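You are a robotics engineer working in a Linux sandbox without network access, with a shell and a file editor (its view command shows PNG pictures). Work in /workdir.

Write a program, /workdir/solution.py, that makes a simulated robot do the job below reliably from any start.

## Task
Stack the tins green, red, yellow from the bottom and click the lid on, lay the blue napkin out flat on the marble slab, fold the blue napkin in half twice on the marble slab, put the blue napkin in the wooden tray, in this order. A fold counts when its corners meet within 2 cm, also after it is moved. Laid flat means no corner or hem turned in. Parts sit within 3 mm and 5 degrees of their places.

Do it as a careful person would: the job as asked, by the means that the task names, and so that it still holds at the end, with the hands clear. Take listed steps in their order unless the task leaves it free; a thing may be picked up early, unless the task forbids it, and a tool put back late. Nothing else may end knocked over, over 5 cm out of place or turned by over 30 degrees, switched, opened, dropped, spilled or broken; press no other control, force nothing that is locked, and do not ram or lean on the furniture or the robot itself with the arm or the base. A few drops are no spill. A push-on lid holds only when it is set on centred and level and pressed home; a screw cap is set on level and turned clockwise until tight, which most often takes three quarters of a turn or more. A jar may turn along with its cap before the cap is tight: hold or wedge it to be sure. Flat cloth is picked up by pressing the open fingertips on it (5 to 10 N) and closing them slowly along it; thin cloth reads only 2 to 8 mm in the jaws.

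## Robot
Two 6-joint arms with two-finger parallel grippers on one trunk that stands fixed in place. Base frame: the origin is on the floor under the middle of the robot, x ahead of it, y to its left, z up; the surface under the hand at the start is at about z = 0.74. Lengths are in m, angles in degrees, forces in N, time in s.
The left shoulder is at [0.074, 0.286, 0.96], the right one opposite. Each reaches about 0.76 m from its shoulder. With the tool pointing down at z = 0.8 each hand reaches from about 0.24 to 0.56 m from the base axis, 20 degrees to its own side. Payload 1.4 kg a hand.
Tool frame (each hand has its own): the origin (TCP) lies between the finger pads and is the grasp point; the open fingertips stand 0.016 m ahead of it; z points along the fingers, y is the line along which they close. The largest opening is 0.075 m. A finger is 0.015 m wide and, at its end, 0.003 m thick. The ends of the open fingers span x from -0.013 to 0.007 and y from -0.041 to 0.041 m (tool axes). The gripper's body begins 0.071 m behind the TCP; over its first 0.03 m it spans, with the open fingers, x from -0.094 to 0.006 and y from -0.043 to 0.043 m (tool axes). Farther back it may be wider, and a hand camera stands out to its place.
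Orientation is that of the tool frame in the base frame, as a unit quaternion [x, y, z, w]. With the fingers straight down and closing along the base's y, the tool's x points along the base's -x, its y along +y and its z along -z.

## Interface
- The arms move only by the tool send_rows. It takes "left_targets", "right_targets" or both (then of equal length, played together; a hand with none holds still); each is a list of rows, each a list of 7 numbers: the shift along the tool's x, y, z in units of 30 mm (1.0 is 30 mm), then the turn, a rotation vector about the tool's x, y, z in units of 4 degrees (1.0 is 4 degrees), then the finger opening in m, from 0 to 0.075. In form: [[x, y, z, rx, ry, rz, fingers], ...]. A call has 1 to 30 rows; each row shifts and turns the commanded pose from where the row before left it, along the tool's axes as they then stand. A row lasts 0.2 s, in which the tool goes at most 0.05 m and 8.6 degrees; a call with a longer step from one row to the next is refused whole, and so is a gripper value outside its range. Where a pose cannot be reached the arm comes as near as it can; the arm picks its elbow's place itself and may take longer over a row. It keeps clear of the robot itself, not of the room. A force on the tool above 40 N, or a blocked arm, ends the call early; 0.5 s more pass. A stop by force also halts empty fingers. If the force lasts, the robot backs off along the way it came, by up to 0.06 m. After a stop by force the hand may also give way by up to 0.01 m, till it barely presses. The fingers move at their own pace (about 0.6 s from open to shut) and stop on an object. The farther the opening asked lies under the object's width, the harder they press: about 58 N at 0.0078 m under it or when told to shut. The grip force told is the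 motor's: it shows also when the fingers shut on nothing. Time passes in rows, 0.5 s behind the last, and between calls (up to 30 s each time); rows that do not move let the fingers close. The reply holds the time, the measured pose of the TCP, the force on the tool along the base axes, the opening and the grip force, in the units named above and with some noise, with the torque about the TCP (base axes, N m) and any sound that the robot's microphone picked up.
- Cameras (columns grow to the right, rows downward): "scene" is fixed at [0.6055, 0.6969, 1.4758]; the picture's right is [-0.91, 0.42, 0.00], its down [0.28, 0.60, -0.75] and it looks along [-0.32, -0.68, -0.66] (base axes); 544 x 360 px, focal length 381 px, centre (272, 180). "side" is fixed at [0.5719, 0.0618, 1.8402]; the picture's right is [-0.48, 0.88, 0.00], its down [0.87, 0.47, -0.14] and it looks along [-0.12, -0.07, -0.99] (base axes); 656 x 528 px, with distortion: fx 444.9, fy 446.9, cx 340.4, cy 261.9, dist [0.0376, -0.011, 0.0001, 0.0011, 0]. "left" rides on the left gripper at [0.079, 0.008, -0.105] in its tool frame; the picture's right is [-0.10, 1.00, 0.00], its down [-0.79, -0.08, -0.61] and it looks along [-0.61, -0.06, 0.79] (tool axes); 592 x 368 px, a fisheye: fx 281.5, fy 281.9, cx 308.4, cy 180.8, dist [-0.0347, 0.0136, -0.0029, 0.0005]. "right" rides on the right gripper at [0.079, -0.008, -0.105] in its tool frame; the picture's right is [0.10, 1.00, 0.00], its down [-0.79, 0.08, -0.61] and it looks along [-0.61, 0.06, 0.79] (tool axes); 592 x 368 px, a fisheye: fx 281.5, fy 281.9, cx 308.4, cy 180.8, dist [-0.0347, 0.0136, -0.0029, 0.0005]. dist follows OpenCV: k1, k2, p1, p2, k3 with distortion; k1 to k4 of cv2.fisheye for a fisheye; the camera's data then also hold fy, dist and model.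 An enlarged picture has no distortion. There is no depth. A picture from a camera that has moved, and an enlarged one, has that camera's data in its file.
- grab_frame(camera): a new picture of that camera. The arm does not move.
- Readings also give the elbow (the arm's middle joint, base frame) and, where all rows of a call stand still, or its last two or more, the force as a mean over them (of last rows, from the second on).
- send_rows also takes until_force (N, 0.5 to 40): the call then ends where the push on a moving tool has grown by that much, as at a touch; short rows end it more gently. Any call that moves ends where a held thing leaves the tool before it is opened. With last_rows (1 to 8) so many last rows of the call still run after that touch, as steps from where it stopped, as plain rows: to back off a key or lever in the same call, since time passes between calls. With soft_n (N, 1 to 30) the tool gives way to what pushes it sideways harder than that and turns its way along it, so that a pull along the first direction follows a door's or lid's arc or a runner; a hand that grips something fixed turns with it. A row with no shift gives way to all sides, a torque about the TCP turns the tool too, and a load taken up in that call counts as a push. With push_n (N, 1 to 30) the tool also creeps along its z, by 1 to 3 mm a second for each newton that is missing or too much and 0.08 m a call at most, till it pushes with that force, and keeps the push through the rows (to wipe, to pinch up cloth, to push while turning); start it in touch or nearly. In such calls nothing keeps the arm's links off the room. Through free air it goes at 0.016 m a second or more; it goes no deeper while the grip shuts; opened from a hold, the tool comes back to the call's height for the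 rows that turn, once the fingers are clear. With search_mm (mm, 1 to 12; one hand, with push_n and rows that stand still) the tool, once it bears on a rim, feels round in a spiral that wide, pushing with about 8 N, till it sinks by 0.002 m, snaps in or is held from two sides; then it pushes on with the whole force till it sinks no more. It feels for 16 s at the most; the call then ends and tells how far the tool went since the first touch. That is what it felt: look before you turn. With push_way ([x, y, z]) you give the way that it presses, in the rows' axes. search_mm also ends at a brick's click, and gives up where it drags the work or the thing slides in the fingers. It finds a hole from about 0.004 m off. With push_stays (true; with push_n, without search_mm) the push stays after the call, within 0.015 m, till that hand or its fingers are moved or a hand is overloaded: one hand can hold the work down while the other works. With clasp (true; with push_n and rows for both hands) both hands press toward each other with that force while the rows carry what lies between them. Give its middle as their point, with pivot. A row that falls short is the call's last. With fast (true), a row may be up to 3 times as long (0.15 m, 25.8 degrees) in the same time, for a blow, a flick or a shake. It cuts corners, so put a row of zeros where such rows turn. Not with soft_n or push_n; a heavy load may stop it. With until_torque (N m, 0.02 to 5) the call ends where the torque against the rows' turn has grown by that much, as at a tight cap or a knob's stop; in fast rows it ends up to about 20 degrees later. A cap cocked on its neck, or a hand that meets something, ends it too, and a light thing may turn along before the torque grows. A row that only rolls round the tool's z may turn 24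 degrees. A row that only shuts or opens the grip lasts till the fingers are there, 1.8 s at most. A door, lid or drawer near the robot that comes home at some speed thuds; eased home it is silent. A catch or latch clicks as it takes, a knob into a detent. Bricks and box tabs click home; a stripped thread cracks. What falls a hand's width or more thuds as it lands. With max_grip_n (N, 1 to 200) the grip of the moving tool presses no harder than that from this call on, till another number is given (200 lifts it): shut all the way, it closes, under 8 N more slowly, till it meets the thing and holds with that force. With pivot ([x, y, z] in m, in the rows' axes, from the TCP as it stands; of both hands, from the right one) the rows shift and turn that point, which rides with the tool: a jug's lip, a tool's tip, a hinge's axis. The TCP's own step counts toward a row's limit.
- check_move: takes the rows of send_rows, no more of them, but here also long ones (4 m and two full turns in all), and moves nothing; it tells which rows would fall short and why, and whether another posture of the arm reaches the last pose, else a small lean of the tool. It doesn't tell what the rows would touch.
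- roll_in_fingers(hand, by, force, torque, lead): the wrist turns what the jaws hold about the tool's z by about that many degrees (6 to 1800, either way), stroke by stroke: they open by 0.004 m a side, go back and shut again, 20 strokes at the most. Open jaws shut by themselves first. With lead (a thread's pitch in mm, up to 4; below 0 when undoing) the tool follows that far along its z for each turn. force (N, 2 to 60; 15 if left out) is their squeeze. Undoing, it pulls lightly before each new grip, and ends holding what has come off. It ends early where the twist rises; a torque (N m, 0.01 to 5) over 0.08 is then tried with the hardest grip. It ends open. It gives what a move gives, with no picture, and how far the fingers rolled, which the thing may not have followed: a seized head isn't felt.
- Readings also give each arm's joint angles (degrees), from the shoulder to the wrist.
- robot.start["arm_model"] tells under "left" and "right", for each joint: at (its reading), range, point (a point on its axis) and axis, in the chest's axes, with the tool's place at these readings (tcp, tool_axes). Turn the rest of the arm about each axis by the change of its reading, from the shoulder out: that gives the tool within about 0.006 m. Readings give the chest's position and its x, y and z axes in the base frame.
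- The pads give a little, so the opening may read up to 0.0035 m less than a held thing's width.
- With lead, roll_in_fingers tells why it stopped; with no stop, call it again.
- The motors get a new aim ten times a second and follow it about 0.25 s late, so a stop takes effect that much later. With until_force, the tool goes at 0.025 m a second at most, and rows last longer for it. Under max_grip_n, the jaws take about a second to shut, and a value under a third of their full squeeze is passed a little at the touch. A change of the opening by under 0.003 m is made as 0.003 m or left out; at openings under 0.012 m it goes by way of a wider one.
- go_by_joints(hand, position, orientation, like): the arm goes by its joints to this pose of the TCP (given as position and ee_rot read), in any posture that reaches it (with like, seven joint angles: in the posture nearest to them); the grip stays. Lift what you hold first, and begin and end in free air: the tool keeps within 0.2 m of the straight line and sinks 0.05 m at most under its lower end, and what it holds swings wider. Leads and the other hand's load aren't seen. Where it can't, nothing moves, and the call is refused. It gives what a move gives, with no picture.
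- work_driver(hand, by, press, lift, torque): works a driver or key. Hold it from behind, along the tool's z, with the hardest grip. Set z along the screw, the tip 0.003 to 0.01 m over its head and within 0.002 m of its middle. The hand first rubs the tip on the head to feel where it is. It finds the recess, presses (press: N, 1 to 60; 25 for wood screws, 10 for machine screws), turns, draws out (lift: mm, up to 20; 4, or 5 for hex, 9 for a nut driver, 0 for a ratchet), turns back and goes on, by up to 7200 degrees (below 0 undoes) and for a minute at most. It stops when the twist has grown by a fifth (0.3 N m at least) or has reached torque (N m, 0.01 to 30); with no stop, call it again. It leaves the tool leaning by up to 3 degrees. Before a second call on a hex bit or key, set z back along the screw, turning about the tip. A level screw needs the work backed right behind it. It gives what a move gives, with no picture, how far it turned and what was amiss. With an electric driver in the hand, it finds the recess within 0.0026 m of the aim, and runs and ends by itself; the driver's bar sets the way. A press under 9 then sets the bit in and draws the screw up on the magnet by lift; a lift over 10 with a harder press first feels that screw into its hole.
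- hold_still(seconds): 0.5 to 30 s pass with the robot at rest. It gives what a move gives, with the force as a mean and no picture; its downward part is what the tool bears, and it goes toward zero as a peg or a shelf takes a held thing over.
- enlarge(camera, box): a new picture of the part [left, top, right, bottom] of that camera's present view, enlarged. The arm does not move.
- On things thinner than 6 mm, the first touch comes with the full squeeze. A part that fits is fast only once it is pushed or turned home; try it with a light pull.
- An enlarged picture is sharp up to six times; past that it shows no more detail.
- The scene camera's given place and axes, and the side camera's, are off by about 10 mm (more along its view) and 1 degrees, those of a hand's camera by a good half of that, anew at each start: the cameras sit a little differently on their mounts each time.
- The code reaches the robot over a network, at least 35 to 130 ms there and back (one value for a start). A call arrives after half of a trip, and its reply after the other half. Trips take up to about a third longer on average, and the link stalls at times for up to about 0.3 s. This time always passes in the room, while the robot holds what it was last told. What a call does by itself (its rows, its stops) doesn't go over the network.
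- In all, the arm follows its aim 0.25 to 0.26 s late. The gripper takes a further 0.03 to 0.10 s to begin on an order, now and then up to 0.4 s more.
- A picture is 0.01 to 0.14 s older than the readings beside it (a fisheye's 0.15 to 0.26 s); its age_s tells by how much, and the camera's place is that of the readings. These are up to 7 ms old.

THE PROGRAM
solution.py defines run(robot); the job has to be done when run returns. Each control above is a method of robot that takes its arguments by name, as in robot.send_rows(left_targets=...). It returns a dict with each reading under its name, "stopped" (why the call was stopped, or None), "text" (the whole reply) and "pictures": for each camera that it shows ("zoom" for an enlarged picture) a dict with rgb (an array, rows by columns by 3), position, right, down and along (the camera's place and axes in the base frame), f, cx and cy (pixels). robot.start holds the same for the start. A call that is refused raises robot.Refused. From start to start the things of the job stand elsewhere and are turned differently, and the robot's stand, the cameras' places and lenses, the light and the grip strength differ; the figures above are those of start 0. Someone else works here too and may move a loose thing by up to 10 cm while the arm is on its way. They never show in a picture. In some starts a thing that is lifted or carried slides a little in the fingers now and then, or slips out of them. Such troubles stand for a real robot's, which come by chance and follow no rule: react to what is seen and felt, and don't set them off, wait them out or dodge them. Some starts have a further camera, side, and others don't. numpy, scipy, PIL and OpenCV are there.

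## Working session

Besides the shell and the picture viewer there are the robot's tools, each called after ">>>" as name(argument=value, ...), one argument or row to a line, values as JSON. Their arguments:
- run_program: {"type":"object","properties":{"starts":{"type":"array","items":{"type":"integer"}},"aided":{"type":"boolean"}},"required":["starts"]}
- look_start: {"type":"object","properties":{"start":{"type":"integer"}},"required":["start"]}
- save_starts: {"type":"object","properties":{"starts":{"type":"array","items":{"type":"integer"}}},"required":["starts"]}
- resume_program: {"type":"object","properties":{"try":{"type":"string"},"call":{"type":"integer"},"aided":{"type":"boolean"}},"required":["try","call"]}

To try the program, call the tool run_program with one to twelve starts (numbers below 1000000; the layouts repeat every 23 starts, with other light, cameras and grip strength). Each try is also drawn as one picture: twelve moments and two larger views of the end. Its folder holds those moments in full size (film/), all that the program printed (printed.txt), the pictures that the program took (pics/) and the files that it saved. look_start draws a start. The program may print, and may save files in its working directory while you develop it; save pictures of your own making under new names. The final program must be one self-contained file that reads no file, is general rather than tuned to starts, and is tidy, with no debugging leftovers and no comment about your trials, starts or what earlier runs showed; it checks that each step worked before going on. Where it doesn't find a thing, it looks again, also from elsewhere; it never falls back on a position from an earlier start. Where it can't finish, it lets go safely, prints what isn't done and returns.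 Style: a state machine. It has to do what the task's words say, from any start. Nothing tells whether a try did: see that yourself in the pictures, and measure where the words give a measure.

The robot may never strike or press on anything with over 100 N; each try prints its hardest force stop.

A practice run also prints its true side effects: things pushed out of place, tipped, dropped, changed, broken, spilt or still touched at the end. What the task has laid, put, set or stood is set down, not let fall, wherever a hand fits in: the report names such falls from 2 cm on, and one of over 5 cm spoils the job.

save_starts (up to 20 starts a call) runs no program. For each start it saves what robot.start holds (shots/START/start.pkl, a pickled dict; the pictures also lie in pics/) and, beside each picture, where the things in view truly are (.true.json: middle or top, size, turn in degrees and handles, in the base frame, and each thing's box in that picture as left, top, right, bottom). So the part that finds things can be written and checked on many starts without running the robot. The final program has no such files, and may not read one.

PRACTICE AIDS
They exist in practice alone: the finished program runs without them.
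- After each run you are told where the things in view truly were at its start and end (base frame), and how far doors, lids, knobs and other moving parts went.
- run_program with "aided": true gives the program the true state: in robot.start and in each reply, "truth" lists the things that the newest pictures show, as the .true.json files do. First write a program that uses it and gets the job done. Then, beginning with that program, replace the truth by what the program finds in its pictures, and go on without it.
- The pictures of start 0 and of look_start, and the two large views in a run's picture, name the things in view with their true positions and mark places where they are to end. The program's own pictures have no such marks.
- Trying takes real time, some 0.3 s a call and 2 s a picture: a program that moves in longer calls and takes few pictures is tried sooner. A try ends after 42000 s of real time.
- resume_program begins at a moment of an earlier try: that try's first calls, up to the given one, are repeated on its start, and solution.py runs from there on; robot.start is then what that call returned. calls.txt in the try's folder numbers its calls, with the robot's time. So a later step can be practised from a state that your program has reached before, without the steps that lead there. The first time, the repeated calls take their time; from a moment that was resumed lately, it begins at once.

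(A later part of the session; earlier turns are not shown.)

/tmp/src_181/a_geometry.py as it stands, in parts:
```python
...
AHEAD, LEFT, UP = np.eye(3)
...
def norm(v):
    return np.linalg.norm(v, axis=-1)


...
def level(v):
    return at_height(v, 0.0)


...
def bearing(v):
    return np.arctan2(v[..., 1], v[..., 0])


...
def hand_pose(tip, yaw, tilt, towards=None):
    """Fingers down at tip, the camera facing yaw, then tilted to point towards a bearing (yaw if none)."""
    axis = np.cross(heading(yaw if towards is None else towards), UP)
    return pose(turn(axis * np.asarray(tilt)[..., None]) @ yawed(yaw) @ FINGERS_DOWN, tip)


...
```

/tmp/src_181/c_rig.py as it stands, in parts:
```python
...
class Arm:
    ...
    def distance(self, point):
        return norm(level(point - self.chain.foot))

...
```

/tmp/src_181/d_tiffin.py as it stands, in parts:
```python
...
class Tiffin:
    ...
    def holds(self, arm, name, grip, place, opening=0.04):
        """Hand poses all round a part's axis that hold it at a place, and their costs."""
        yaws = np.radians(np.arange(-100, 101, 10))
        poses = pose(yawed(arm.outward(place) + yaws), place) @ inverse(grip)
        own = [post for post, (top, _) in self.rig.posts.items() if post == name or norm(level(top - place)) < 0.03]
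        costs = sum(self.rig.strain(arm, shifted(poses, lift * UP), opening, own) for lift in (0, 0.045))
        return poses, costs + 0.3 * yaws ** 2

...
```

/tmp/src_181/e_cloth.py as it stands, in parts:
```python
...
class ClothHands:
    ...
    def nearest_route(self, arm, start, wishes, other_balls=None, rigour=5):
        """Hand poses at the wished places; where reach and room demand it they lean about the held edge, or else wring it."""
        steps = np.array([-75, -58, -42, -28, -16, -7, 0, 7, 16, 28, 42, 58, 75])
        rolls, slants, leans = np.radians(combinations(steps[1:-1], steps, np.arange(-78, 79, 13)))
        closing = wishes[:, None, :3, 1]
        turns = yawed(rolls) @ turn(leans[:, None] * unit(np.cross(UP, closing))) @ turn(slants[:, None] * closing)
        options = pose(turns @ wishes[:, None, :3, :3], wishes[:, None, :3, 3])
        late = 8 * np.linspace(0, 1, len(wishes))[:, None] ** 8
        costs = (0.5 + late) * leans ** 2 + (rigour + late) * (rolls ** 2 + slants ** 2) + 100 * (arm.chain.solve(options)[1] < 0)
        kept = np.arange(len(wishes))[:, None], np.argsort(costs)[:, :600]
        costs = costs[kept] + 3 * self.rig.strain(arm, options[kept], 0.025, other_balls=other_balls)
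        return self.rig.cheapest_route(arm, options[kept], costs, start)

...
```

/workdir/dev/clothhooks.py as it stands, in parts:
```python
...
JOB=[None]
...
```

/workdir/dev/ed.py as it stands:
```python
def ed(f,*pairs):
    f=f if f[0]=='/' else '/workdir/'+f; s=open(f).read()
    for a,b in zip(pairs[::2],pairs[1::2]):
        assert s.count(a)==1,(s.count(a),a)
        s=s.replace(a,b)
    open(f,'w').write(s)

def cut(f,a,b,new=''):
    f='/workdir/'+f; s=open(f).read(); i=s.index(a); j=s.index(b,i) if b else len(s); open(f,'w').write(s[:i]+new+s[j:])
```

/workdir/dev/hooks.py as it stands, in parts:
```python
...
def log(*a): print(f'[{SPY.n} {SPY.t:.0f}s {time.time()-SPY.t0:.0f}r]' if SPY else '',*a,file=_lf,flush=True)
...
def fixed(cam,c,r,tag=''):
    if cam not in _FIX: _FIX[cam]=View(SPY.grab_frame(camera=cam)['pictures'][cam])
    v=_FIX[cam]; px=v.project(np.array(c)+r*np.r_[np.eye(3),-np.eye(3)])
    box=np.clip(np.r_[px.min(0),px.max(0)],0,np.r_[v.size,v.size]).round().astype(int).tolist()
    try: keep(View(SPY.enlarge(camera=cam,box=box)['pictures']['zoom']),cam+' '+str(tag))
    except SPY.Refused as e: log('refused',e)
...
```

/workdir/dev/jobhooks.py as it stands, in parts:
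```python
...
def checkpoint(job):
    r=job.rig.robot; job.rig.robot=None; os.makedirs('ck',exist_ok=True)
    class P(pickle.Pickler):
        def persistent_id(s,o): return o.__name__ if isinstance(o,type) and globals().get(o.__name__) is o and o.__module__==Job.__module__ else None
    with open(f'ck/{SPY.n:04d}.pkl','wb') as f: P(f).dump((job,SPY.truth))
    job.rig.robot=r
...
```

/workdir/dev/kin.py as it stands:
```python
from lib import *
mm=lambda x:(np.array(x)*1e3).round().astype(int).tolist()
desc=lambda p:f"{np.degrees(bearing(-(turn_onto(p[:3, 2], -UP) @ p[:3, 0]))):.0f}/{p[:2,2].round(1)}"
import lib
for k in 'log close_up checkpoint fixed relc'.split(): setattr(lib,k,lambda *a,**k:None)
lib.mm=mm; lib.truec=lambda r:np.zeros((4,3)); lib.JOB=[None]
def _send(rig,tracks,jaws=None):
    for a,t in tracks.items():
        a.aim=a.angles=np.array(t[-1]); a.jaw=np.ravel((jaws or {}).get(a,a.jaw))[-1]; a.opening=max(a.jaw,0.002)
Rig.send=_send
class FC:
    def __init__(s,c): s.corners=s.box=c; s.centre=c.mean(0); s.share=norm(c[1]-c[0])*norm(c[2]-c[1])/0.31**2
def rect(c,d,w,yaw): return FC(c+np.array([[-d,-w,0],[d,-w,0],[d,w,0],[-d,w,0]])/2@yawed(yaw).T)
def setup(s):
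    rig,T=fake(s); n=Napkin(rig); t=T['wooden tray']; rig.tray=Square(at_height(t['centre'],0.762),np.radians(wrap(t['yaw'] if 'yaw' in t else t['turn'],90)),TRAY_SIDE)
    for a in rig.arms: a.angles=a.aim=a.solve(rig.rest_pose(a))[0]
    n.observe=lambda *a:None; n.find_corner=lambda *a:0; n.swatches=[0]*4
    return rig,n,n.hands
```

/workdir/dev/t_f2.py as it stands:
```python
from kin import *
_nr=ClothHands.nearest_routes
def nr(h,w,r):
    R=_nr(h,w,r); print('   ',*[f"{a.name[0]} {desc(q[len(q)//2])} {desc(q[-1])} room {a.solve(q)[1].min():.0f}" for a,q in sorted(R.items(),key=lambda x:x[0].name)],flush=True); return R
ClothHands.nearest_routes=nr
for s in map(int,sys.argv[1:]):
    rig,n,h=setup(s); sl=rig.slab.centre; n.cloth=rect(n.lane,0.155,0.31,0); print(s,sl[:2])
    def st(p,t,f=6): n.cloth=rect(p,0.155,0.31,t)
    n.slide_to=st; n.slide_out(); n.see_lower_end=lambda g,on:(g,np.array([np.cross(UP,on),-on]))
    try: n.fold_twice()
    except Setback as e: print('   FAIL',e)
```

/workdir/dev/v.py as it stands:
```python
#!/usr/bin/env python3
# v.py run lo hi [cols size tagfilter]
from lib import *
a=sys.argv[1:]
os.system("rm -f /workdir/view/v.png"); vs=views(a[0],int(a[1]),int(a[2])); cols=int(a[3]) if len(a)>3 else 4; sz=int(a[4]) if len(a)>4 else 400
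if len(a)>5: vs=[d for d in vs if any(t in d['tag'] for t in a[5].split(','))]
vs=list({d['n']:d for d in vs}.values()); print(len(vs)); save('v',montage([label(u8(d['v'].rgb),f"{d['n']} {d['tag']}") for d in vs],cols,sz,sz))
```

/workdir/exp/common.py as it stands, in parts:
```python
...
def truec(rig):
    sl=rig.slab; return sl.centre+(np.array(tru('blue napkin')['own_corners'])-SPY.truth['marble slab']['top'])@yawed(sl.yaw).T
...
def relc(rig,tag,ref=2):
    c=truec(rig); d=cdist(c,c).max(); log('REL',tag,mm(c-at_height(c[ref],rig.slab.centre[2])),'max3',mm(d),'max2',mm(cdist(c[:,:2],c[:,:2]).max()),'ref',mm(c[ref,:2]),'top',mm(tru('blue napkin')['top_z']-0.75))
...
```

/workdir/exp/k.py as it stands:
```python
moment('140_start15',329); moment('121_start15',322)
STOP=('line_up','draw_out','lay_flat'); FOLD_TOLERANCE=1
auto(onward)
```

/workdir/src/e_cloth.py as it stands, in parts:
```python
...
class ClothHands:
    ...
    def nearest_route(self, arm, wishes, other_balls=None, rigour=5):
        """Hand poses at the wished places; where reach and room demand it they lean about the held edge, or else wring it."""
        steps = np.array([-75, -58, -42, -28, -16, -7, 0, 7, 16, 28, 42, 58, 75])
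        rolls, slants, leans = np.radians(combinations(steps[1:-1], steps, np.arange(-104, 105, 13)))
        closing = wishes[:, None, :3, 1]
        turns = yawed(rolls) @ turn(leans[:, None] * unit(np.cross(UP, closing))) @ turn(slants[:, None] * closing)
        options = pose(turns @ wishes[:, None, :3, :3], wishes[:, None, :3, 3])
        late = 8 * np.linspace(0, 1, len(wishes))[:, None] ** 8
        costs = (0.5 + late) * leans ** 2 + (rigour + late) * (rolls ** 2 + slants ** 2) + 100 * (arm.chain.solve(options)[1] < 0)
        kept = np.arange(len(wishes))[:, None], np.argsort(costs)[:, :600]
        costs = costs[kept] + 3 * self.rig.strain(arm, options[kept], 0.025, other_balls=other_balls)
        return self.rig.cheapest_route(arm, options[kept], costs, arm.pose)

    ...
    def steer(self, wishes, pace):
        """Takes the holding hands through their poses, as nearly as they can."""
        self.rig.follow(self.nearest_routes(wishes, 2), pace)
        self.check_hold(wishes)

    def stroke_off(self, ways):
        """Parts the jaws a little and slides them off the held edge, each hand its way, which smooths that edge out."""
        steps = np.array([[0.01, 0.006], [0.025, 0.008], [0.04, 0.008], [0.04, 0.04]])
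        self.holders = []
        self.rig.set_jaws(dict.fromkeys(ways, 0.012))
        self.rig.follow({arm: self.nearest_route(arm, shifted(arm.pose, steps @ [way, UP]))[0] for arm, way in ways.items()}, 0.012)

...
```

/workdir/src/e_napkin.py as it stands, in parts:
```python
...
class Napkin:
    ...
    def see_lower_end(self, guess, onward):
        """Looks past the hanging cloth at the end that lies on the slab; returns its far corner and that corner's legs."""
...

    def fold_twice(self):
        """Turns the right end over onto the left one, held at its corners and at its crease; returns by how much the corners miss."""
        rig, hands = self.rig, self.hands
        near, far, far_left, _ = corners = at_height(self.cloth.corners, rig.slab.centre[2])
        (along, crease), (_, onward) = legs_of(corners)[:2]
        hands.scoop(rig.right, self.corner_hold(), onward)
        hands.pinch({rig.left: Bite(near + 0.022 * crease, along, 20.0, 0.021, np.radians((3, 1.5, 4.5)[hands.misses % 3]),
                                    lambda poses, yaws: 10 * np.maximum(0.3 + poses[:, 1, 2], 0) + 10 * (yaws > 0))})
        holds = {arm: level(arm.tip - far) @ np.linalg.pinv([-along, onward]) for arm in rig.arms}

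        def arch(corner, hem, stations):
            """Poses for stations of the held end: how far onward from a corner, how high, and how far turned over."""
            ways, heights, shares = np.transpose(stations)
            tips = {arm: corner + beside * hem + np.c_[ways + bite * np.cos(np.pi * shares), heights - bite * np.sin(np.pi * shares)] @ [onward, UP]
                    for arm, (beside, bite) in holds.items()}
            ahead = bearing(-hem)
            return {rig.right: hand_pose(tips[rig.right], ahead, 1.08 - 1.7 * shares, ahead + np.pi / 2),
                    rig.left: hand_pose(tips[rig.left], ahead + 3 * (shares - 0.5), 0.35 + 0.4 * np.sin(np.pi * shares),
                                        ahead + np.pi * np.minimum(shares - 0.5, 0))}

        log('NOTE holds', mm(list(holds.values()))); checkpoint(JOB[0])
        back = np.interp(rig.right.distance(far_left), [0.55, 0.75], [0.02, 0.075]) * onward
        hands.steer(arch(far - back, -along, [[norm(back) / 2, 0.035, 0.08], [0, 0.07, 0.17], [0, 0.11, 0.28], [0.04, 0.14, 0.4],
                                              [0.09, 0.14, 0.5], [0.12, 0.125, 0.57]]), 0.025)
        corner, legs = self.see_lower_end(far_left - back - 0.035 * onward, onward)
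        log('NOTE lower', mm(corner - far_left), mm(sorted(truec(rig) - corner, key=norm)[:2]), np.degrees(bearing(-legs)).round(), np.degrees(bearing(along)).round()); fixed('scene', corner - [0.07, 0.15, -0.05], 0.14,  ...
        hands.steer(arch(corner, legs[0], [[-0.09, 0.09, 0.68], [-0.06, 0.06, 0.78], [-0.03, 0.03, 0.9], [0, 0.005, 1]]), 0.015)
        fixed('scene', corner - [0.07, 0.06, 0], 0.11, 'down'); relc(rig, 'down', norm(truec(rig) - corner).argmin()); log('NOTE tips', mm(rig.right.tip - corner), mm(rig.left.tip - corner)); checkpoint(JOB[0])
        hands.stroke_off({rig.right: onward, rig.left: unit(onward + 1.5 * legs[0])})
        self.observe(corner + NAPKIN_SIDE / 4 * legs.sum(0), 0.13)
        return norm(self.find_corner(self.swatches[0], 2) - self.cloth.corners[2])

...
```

```bash
cd /workdir/dev; python3 - <<'E'
from ed import *
cut('src/e_napkin.py','        holds = {arm: level(arm.tip - far)','        hands.stroke_off(','''        holds = {arm: level(arm.tip - far) @ np.linalg.pinv([-along, onward]) for arm in rig.arms}
        back = np.interp(rig.right.distance(far_left), [0.55, 0.75], [0.025, 0.08])
        log('NOTE holds', mm(list(holds.values()))); checkpoint(JOB[0])
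        self.turn_over({arm: arm.tip - back * onward for arm in rig.arms}, onward, 0.025,
                       [[back / 2, 0.03, 0.08], [0.004, 0.06, 0.17], [0, 0.09, 0.28], [0.035, 0.117, 0.4], [0.075, 0.117, 0.5], [0.105, 0.1, 0.6]])
        corner, legs = self.see_lower_end(far_left - (back + 0.03) * onward, onward)
        log('NOTE lower', mm(corner - far_left), mm(sorted(truec(rig) - corner, key=norm)[:2]), np.degrees(bearing(-legs)).round(), np.degrees(bearing(along)).round()); fixed('scene', corner - [0.07, 0.15, -0.05], 0.14, 'hang')
        self.turn_over({arm: corner + hold @ legs for arm, hold in holds.items()}, onward, 0.015,
                       [[-0.08, 0.073, 0.7], [-0.055, 0.047, 0.8], [-0.03, 0.024, 0.9], [0, 0.005, 1]])
        fixed('scene', corner - [0.07, 0.06, 0], 0.11, 'down'); relc(rig, 'down', norm(truec(rig) - corner).argmin()); log('NOTE tips', mm(rig.right.tip - corner), mm(rig.left.tip - corner)); checkpoint(JOB[0])
''')
ed('src/e_napkin.py','''    def fold_twice(self):''','''    def turn_over(self, origins, onward, pace, stations):
        """Takes the held end through stations: how far onward and up from each hand's origin, and what share of it is turned over."""
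        left, right = self.rig.arms
        steps, shares = np.array(stations)[:, :2] @ [onward, UP], np.array(stations)[:, 2]
        ahead = bearing(onward) - np.pi / 2
        self.hands.steer({right: hand_pose(origins[right] + steps, ahead, 1.08 - 0.9 * shares, bearing(onward)),
                          left: hand_pose(origins[left] + steps, ahead + 3 * (shares - 0.5), 0.4, ahead + 1.2 * (shares - 1))}, pace)

    def fold_twice(self):''')
ed('src/e_cloth.py','np.arange(-104, 105, 13)','np.arange(-78, 79, 13)')
ed('dev/kin.py',"t=T['wooden tray'];","t=T.get('wooden tray',dict(centre=rig.slab.centre+[0.1,0.32,0],yaw=0));")
E
(python3 t_f2.py 0 7 9 > /tmp/a.txt 2>&1 & python3 t_f2.py 11 16 17 18 > /tmp/b.txt 2>&1; wait); cat /tmp/a.txt /tmp/b.txt; cd ..; dev/x.sh exp/common.py exp/k.py
```

```text
0 [ 0.46 -0.06]
    l -31/[ 0.1 -0.5] -9/[ 0.1 -0.3] room 28 r -9/[0.1 0.7] -9/[0.1 0.5] room 31
    l 51/[ 0.  -0.2] 60/[ 0.1 -0.2] room 13 r -2/[0.  0.3] -2/[0.  0.4] room 43
7 [0.46 0.29]
    l -33/[ 0.3 -0.4] 1/[ 0.3 -0.3] room 39 r -9/[0.1 0.8] -12/[0.2 0.7] room 37
    l 51/[ 0.3 -0.2] 69/[ 0.3 -0.2] room 26 r -12/[0.2 0.6] -14/[0.4 0.5] room 21
9 [ 0.36 -0.06]
    l -40/[ 0.  -0.5] -9/[ 0.1 -0.3] room 41 r -9/[0.1 0.7] -2/[0.  0.5] room 31
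    l 42/[-0.  -0.2] 48/[ 0.1 -0.2] room 21 r -7/[-0.   0.5] -2/[0.  0.4] room 49
11 [0.36 0.24]
    l -40/[ 0.  -0.5] -9/[ 0.1 -0.3] room 41 r -9/[0.1 0.8] -9/[0.1 0.7] room 45
    l 51/[ 0.1 -0.1] 69/[ 0.1 -0.1] room 25 r -4/[0.1 0.5] -9/[0.1 0.6] room 38
16 [ 0.51 -0.01]
    l -33/[ 0.3 -0.4] 0/[ 0.2 -0.3] room 24 r -9/[0.1 0.7] -9/[0.1 0.5] room 30
    l 51/[ 0.3 -0.2] 61/[ 0.4 -0.2] room 18 r -9/[0.1 0.5] -3/[0.1 0.4] room 42
17 [ 0.51 -0.11]
    l -29/[ 0.2 -0.5] -8/[ 0.2 -0.3] room 16 r -9/[0.1 0.7] -9/[0.1 0.5] room 20
    l 51/[ 0.  -0.2] 60/[ 0.1 -0.2] room 12 r -2/[0.  0.5] -2/[0.  0.4] room 34
18 [0.36 0.04]
    l -40/[ 0.  -0.5] -9/[ 0.1 -0.3] room 58 r -9/[0.1 0.7] -9/[0.1 0.5] room 31
    l 51/[ 0.1 -0.1] 61/[ 0.2 -0.1] room 15 r -7/[-0.   0.5] -2/[0.  0.4] room 51
```

>>> resume_program(
  try="140_start15",
  call=329,
  aided=true,
)

```text
start 15: the program ran to its end; ended at 540 s after 54 calls; force stops 0; side effects: none; picture: runs/183_start15/film.png
truly, at the start (base frame, m): green tiffin tin middle [0.295, 0.54, 0.763], turned -90.0 degrees; red tiffin tin middle [0.307, 0.056, 0.763], turned -113.0 degrees; yellow tiffin tin middle [0.277, 0.66, 0.763], turned 119.0 degrees; tiffin lid middle [0.272, -0.083, 0.754], turned 131.0 degrees; blue napkin middle [0.556, 0.024, 0.76], its own corners [[0.559, 0.053, 0.741], [0.631, -0.002, 0.742], [0.59, 0.061, 0.778], [0.464, 0.024, 0.741]], 21% lying open; marble slab top [0.41, 0.29, 0.75], turned -90.0 degrees; lunch tray top [0.468, 0.6, 0.745], turned -89.0 degrees; wooden tray middle [0.468, 0.6, 0.751], turned -89.0 degrees
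truly, at the end (base frame, m): green tiffin tin middle [0.295, 0.54, 0.763], turned -90.0 degrees; red tiffin tin middle [0.295, 0.541, 0.803], turned -43.0 degrees; yellow tiffin tin middle [0.295, 0.542, 0.843], turned 121.0 degrees; tiffin lid middle [0.295, 0.542, 0.874], turned -148.0 degrees; blue napkin middle [0.32, 0.227, 0.754], its own corners [[0.401, 0.289, 0.751], [0.404, 0.285, 0.751], [0.394, 0.234, 0.762], [0.391, 0.225, 0.759]], 24% lying open; marble slab top [0.41, 0.29, 0.75], turned -90.0 degrees; lunch tray top [0.468, 0.6, 0.745], turned -89.0 degrees
```

```bash
cd /workdir/dev; cat ../runs/183*/log.txt | grep -v "NAP\|seen\|STATE" | cut -c1-230; python3 v.py 183 352 420 4 480
```

```text
12:08:51
[329 457s 0r] FROM ('140_start15', 329, 329)
[335 466s 9r]   SHAPE find_napkin -> slide_out sides [156, 310, 152, 317] cg [2, 2, 2, 5] eg 4 true [6, 308, 6, 310] [312, 306] 0.49
[350 488s 56r]   SHAPE slide_out -> fold_twice sides [158, 305, 152, 318] cg [3, 1, 2, 4] eg 4 true [6, 306, 5, 308] [309, 305] 0.49
[357 502s 70r] NOTE at slab 18 1 [8, 30, -1] [ 0.3 -0.   1.1 -0.4 -0.4  0.1] [-2.9 -7.8  5.5]
[360 506s 85r] NOTE in hand [[-16, 0, -17], [-19, 1, -21]] 0.0021 [12, 21, 10]
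[370 519s 150r]   drawn [('left', 2.1, [17, -5, 5], 'yaw -97 z [ 0.01 -0.49 -0.87]')]
[370 519s 150r] NOTE holds [[134, 19], [22, 22]]
[373 525s 181r] NOTE lower [-28, -116, 0] [[-8, 3, 1], [-12, 8, 1]] [-11.  80.] -6.0
[377 529s 206r] REL down [[-5, 4, 1], [0, 0, 1], [-3, -47, 29], [-6, -44, 25]] max3 58 max2 51 ref [410, 288] top 29
[377 529s 206r] NOTE tips [-24, -13, 13] [-123, 0, 11]
[378 530s 212r]   REPLY send_rows None ["left hand out of reach, approached as far as the arm can: row 1 (row 1: the arm can't take that pose from this posture; short by 0.0 m and 3.0 degrees)"] [-6.9, 7.4, 0.0, 152.5, 7.3, 82.5, 
[378 530s 212r] SETBACK fold_twice Setback('the arm was stopped: out of reach') ['fold_twice', 'fold_twice', 'stroke_off', 'set_jaws', 'send']
[379 530s 213r] SPREAD fold_twice [6, 56, 55, 53, 52, 6] [[404, 291, 1], [408, 287, 1], [404, 241, 26], [399, 241, 23]] top 26
[383 540s 243r]   SHAPE find_napkin -> draw_out sides [159, 144, 157, 144] cg [1, 7, 3, 4] eg 2 true [5, 53, 10, 65] [57, 62] 0.24
[383 540s 243r] END
7
```

View /workdir/view/v.png

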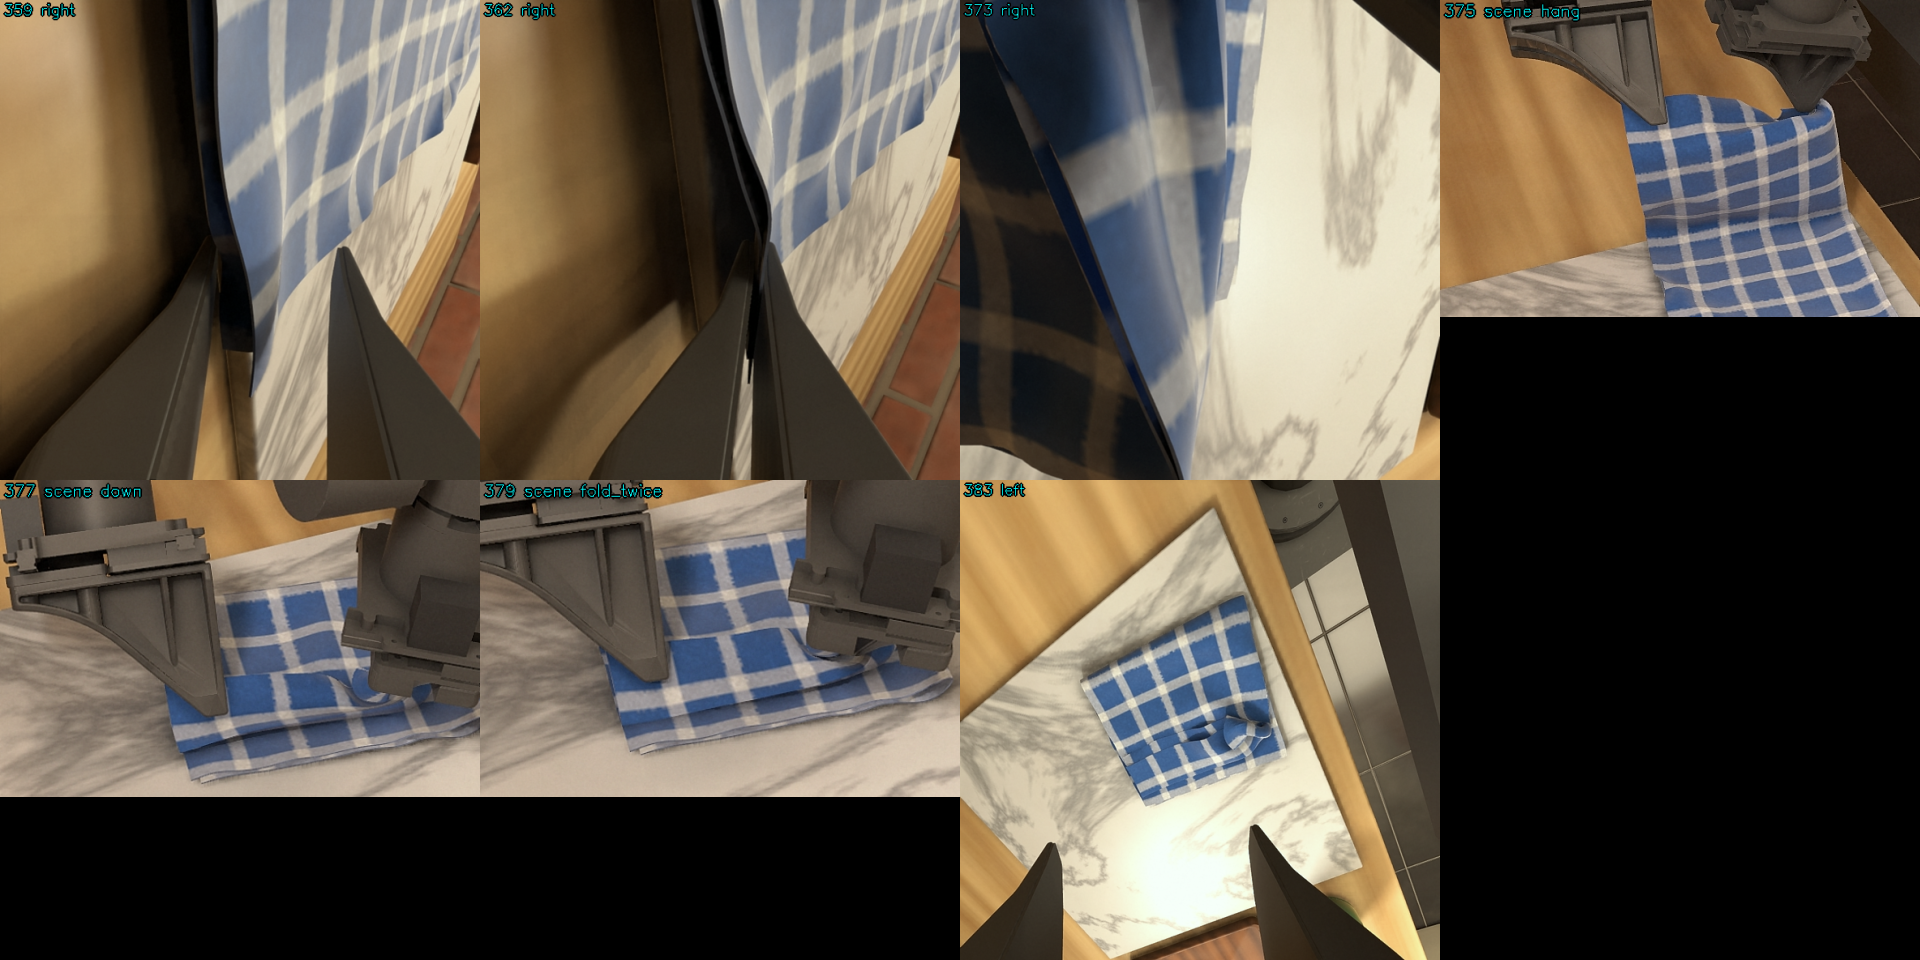

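```bash
cd /workdir; grep -h "out of reach" runs/1[0-9][0-9]_*/log.txt | grep REPLY | cut -c1-420 | tail -22; grep -n "go_by_joints" -r exp dev src | head
```

```text
[574 959s 2665r]   REPLY send_rows None ["left hand out of reach, approached as far as the arm can: row 1 (row 1: the arm can't take that pose from this posture; short by 0.0 m and 6.0 degrees)"] [45.9, 37.5, 0.0, 113.1, 49.7, 97.6, -16.4] [34.5, 21.3, 0.0, 137.4, 13.7, 80.0, 92.7]
[600 1007s 2791r]   REPLY send_rows None ["left hand out of reach, approached as far as the arm can: row 1 (row 1: the arm can't take that pose from this posture; short by 0.009 m and 0.0 degrees)"] [31.1, 83.5, 0.0, 14.5, 76.5, 95.8, 29.3] [-40.7, -14.9, 0.0, 100.7, 66.0, 93.6, -5.5]
[436 692s 1471r]   REPLY send_rows stopped in row 6 (right hand): the arm was blocked (arm near the robot's body); the commanded pose is now the measured one ["right hand out of reach, approached as far as the arm can: row 6 (row 6: the arm would meet the robot's body; short by 0.003 m and 0.0 degrees)", 'stops so far: 1', "stopped in row 6 (right hand): the arm was blocked (arm near the robot's body); the commanded 
[938 1668s 3541r]   REPLY send_rows None ["right hand out of reach, approached as far as the arm can: row 2 (row 2: the arm would meet the robot's body; short by 0.007 m and 1.0 degrees)", 'stops so far: 1'] [61.1, 30.0, 0.0, 125.0, 32.2, 101.8, -36.6] [44.3, 3.3, 0.0, 158.4, -3.9, 78.0, -53.4]
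[426 634s 1542r]   REPLY send_rows None ["left hand out of reach, approached as far as the arm can: row 7 (row 7: the arm would meet the robot's body; short by 0.003 m and 0.0 degrees)"] [53.2, 31.5, 0.0, 117.5, 49.2, 90.3, -55.3] [32.2, 14.0, 0.0, 144.0, 20.4, 59.6, -55.5]
[161 193s 197r]   REPLY send_rows None ["left hand out of reach, approached as far as the arm can: row 1 (row 1: the arm can't take that pose from this posture; short by 0.0 m and 3.0 degrees)"] [14.7, 19.0, 0.0, 117.0, 30.8, 96.9, 38.6] [-38.3, -11.4, 0.0, 100.9, 68.3, 89.8, 1.8]
[396 573s 161r]   REPLY send_rows None ["left hand out of reach, approached as far as the arm can: row 8 (row 8: the arm would meet the robot's body; short by 0.004 m and 0.0 degrees)"] [-9.9, 12.9, 0.0, 152.5, 21.1, 77.7, 53.7] [-41.5, -10.8, 0.0, 99.6, 67.6, 89.0, -0.4]
[378 530s 212r]   REPLY send_rows None ["left hand out of reach, approached as far as the arm can: row 1 (row 1: the arm can't take that pose from this posture; short by 0.0 m and 3.0 degrees)"] [-6.9, 7.4, 0.0, 152.5, 7.3, 82.5, 61.5] [51.2, 74.0, 0.0, 43.6, 27.6, 71.5, 67.6]
```

```bash
cd /workdir; cat src/d_tiffin.py
```

```text
# ---------------------------------------------------------------- handling the tiffin

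PARTS = ("green", "red", "yellow", "lid")


class Tiffin:
    """The tins and the lid: where they are, how far the stack has got, and how they are moved."""

    def __init__(self, rig):
        self.rig = rig
        self.places = {}
        self.stack = [PARTS[0]]
        self.carrier, self.load, self.grip, self.origin = None, None, None, None

    @property
    def next(self):
        return (*PARTS, None)[len(self.stack)]

    @staticmethod
    def own_height(name):
        return LID_HEIGHT if name == "lid" else RIM_HEIGHT

    def resting(self, name, spot):
        """Where a part's rim is if the part, or the stack that it tops, stands at a spot."""
        tiers = self.stack.index(name) if name in self.stack else 0
        return self.rig.on_surface(spot) + (self.own_height(name) + tiers * TIN_PITCH) * UP

    def seat(self, name):
        """Where the rim of the next part belongs."""
        return self.places[self.stack[-1]] + (LID_PITCH if name == "lid" else TIN_PITCH) * UP

    def record(self, name, place):
        self.places[name] = place
        self.rig.posts[name] = (place + 0.004 * UP, LID_RADIUS)
        if name == "lid":
            self.rig.posts["knob"] = (place + KNOB_HEIGHT * UP, 0.013)

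    def forget(self, name):
        self.places.pop(name, None)
        for post in (name, "knob") if name == "lid" else (name,):
            self.rig.posts.pop(post, None)

    # ------------------------------------------------------------ finding

    def spot(self, view, name, around):
        """Looks for a part in a view and records where it is."""
        guesses = [self.resting(name, place) for place in part_candidates(view, name, self.resting(name, around))]
        fits = [fit_part(view, name, pose(np.eye(3), guess), 0.016, (0.002, 0.02)) for guess in guesses]
        if name == self.next and self.stack[-1] in self.places:
            fits.append(fit_tilted(view, name, pose(np.eye(3), self.seat(name)), 0.016, (0.002, 0.02)))
        fits = [(rim, found) for rim, found in fits if found > 0.4 and is_part(view, name, rim)]
        if fits:
            self.record(name, max(fits, key=lambda fit: fit[1])[0][:3, 3])
        return bool(fits)

    def survey(self):
        """Finds the top of the stack and the loose parts: where they were last seen, then all round the slab."""
        rig, missing = self.rig, list(PARTS[len(self.stack) - 1:])
        zones = [(name, self.places[name]) for name in missing if name in self.places]
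        zones += [(None, rig.slab.centre + [x, y, 0]) for x, far in ((-0.1, 0.3), (-0.05, 0.15), (-0.1, 0.42), (0.03, 0.33))
                  for y in (far, -far)]
        for sought, zone in zones:
            if missing and sought in missing + [None]:
                arm = rig.nearer(zone)
                rig.rest(rig.other(arm))
                view = rig.go_look(arm, disc(zone, 0.19), steepness=0.8)
                missing = [name for name in missing if not self.spot(view, name, zone)]
                if self.next not in missing and self.stack[-1] in missing and self.is_on_stack(self.next):
                    missing.remove(self.stack[-1])
        if missing:
            raise Setback("not in sight: " + ", ".join(missing))

    def is_on_stack(self, name):
        return self.stack[-1] in self.places and norm(self.places[name] - self.seat(name)) < 0.025

    def refind(self, arm, name):
        """Measures a part from close by, where it is expected; returns the frame of its rim."""
        view = self.rig.look(arm, ring(self.places[name], 0.075))
        rim, found = fit_tilted(view, name, pose(np.eye(3), self.places[name]), 0.02, (0.004, 0.06))
        if found < 0.35 or not is_part(view, name, rim):
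            raise Setback(f"the {name} part is not where it was")
        self.record(name, rim[:3, 3])
        return rim

    # ------------------------------------------------------------ planning

    def holds(self, arm, name, grip, place, opening=0.04):
        """Hand poses all round a part's axis that hold it at a place, and their costs."""
        yaws = np.radians(np.arange(-100, 101, 10))
        poses = pose(yawed(arm.outward(place) + yaws), place) @ inverse(grip)
        own = [post for post, (top, _) in self.rig.posts.items() if post == name or norm(level(top - place)) < 0.03]
        costs = sum(self.rig.strain(arm, shifted(poses, lift * UP), opening, own) for lift in (0, 0.045))
        return poses, costs + 0.3 * yaws ** 2

    def best_hold(self, arm, name, grip, place):
        poses, costs = self.holds(arm, name, grip, place)
        return poses[costs.argmin()], costs.min()

    def best_grip(self, arm, name, start, goal):
        """The part's pose in the hand that suits both ends of a way best, and its cost."""
        bites = [[0, 0, KNOB_HEIGHT - 0.012]] if name == "lid" else [[0, side * RIM_RADIUS, -0.014] for side in (-1, 1)]
        options = []
        for bite, tilt in itertools.product(bites, np.radians([-20, -10, 0, 10, 20, 30])):
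            grip = shifted(inverse(hand_pose(bite, 0.0, tilt)), [-0.003, 0, 0])
            cost = sum(self.best_hold(arm, name, grip, place)[1] for place in (start, goal))
            options.append((grip, cost + 2 * (tilt - 0.17) ** 2))
        return min(options, key=lambda option: option[1])

    def plan(self, name):
        """The arm, grip and goal for a part's next trip: onto the stack, or to where the other arm can take over."""
        rig, start, seat = self.rig, self.places[name], self.seat(name)
        builder = rig.nearer(seat)
        for arm in rig.arms:
            rig.rest(arm)
        grip, cost = self.best_grip(builder, name, start, seat)
        trips = [(cost - 1.5, builder, grip, seat)]
        if cost > 1.5:
            helper = rig.other(builder)
            spots = [self.resting(name, spot) for spot in Plan([0.35, 0, 0], 0.12, 0.02).points.reshape(-1, 3)]
            spots += list(Plan(self.resting(name, rig.slab.centre), 0.12, 0.04).points.reshape(-1, 3))
            spots = [spot for spot in spots if rig.slab.beyond(spot) < -0.06 and self.is_free(name, spot, 0.12)]
            for spot in sorted(spots, key=lambda spot: max(arm.distance(spot) for arm in rig.arms))[:12:4]:
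                grip, cost = self.best_grip(helper, name, start, spot)
                trips.append((cost + self.best_grip(builder, name, spot, seat)[1], helper, grip, spot))
        cost, *trip = min(trips, key=lambda trip: trip[0])
        if np.isinf(cost):
            raise Setback(f"the {name} part is out of reach")
        return trip

    def is_free(self, name, spot, room):
        return all(norm(level(spot - place)) > room for other, place in self.places.items() if other != name)

    # ------------------------------------------------------------ moving a part

    def pick_up(self, arm, name, grip):
        rig = self.rig
        hold = self.best_hold(arm, name, grip, self.places[name])[0]
        rig.travel(arm, shifted(hold, 0.06 * UP), 0.046 if name == "lid" else 0.03)
        upright = (hold @ grip)[:3, :3]
        for lift in (0.04, 0.025):
            rig.go(arm, shifted(hold, lift * (hold @ grip)[:3, 2]))
            rim = self.refind(arm, name)
            tilt = norm(rim[:2, 2])
            hold = pose(turn_onto(UP, rim[:3, 2]) @ upright if tilt > 0.07 else upright, rim[:3, 3]) @ inverse(grip)
        rig.go(arm, hold, 0.012)
        rig.settle({arm: hold}, 0.0012)
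        rig.set_jaws({arm: 0.0})
        self.carrier, self.load, self.grip, self.origin = arm, name, grip, self.places[name]
        self.forget(name)
        rig.go(arm, shifted(hold, (0.018 + 0.07 * tilt) * UP), 0.008)
        self.check_grip()

    def check_grip(self):
        """Measures how the carried part sits in the hand; returns the view."""
        arm, name = self.carrier, self.load
        view = self.rig.look(arm, ring(self.held[:3, 3], 0.07))
        rim, found = fit_tilted(view, name, self.held, 0.012, (0.004, 0.12))
        if found < 0.35 or gap(rim, self.held)[0] > 0.015:
            raise Setback(f"the {name} part does not sit in the hand")
        self.grip = inverse(arm.pose) @ rim
        return view

    @property
    def held(self):
        return self.carrier.pose @ self.grip

    def hand_for(self, place, yaw=None):
        """The hand pose that holds the carried part level at a place."""
        return pose(yawed(bearing(self.held[:3, 0]) if yaw is None else yaw), place) @ inverse(self.grip)

    def carry(self, goal):
        """Takes the part to just over a goal, low above whatever it passes."""
        rig, arm, name = self.rig, self.carrier, self.load
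        ends = np.array([self.held[:3, 3], goal])
        way = arm.chain.foot + np.linspace(*arm.distance(ends), 25)[:, None] * heading(np.linspace(*arm.outward(ends), 25))
        floor = np.where(rig.slab.beyond(way) < 0.06, rig.slab.centre[2], rig.table)
        for top, radius in (post for other, post in rig.posts.items() if other != "mast"):
            floor = np.where(norm(level(way - top)) < radius + 0.06, np.maximum(floor, top[2]), floor)
        way[:, 2] = (floor - 1.5 * norm(level(way[:, None] - way))).max(1) + self.own_height(name) + 0.016
        options = self.hand_for(way[:, None], bearing(self.held[:3, 0]) + np.radians(np.arange(-180, 180, 3)))
        route, cost = rig.cheapest_route(arm, options, 0.1 * rig.strain(arm, options, arm.opening), arm.pose)
        if np.isinf(cost):
            raise Setback(f"no free way for the {name} part")
        rig.follow({arm: route}, 0.025)

    def aim_at_stack(self):
        """Brings the carried part over the stack's top, both seen in the same pictures."""
        rig, arm, base = self.rig, self.carrier, self.stack[-1]
        for doubt in (0.015, 0.005):
            rig.settle({arm: self.hand_for(self.seat(self.load) + 0.022 * UP)}, 0.0015)
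            rim, found = fit_part(self.check_grip(), base, pose(np.eye(3), self.places[base]), doubt, (0.001, 0.003))
            if found < 0.16:
                raise Setback("the stack is not where it was")
            self.record(base, rim[:3, 3])

    def lower(self, goal):
        """Lowers the carried part, level and in small checked steps, till it rests at the goal."""
        rig, arm, yaw = self.rig, self.carrier, bearing(self.held[:3, 0])
        rig.settle({arm: self.hand_for(goal + 0.011 * UP, yaw)}, 0.001, 3)
        self.check_grip()
        for lift, tries in ((0.009, 5), (0.006, 3), (0.003, 2), (-0.002, 1)):
            rig.settle({arm: self.hand_for(goal + lift * UP, yaw)}, 0.0008, tries)

    def press_home(self):
        """Presses the part onto the stack: a tin lightly, the lid till it snaps in."""
        rig, arm = self.rig, self.carrier
        relaxed = arm.aim
        rig.press({arm: -4 * UP})
        for _ in range(10):
            if self.load == "lid" and not self.has_snapped() and norm(arm.force) < 33:
                rig.press({arm: -4 * UP})
        rig.swing({arm: relaxed}, 0.015)

    def has_snapped(self):
        return "snap" in self.rig.sounds or "click" in self.rig.sounds

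    def let_go(self):
        rig, arm = self.rig, self.carrier
        self.carrier = None
        rig.set_jaws({arm: arm.opening + 0.024})
        rig.go(arm, shifted(arm.pose, 0.04 * UP), 0.012)

    def put_back(self):
        """Sets a part that is still in the hand down where it came from, or else where it is."""
        if self.carrier is None:
            return
        try:
            if self.carrier.opening > 0.0015:
                try:
                    if norm(level(self.held[:3, 3] - self.origin)) > 0.02:
                        self.carry(self.origin)
                except Setback:
                    self.origin = self.resting(self.load, self.held[:3, 3])
                self.rig.go(self.carrier, self.hand_for(self.origin), 0.008)
        finally:
            self.record(self.load, self.held[:3, 3])
            self.let_go()

    def move_next(self):
        """Takes the next part one trip further, and counts it to the stack if it is then seated there."""
        name = self.next
        arm, grip, goal = self.plan(name)
        onto_stack = np.allclose(goal, self.seat(name))
        if onto_stack and not self.is_on_stack(name):
            self.check_stack(arm)
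        self.pick_up(arm, name, grip)
        self.carry(self.seat(name) if onto_stack else goal)
        if onto_stack:
            self.aim_at_stack()
            goal, self.rig.sounds = self.seat(name), ""
        self.lower(goal)
        if onto_stack:
            self.press_home()
        self.record(name, goal)
        if name == "lid" and onto_stack and self.has_snapped():
            self.stack.append(name)
        self.let_go()
        rim = self.refind(arm, name)
        if name != "lid" and onto_stack and norm(rim[:2, 2]) < 0.04 and rim[2, 3] < goal[2] + 0.004:
            self.stack.append(name)

    def check_stack(self, arm):
        """Measures the stack's top from close by."""
        base = self.stack[-1]
        grip = inverse(hand_pose(0.04 * UP, 0.0, 0.2))
        self.rig.travel(arm, self.best_hold(arm, base, grip, self.places[base])[0])
        self.refind(arm, base)
```

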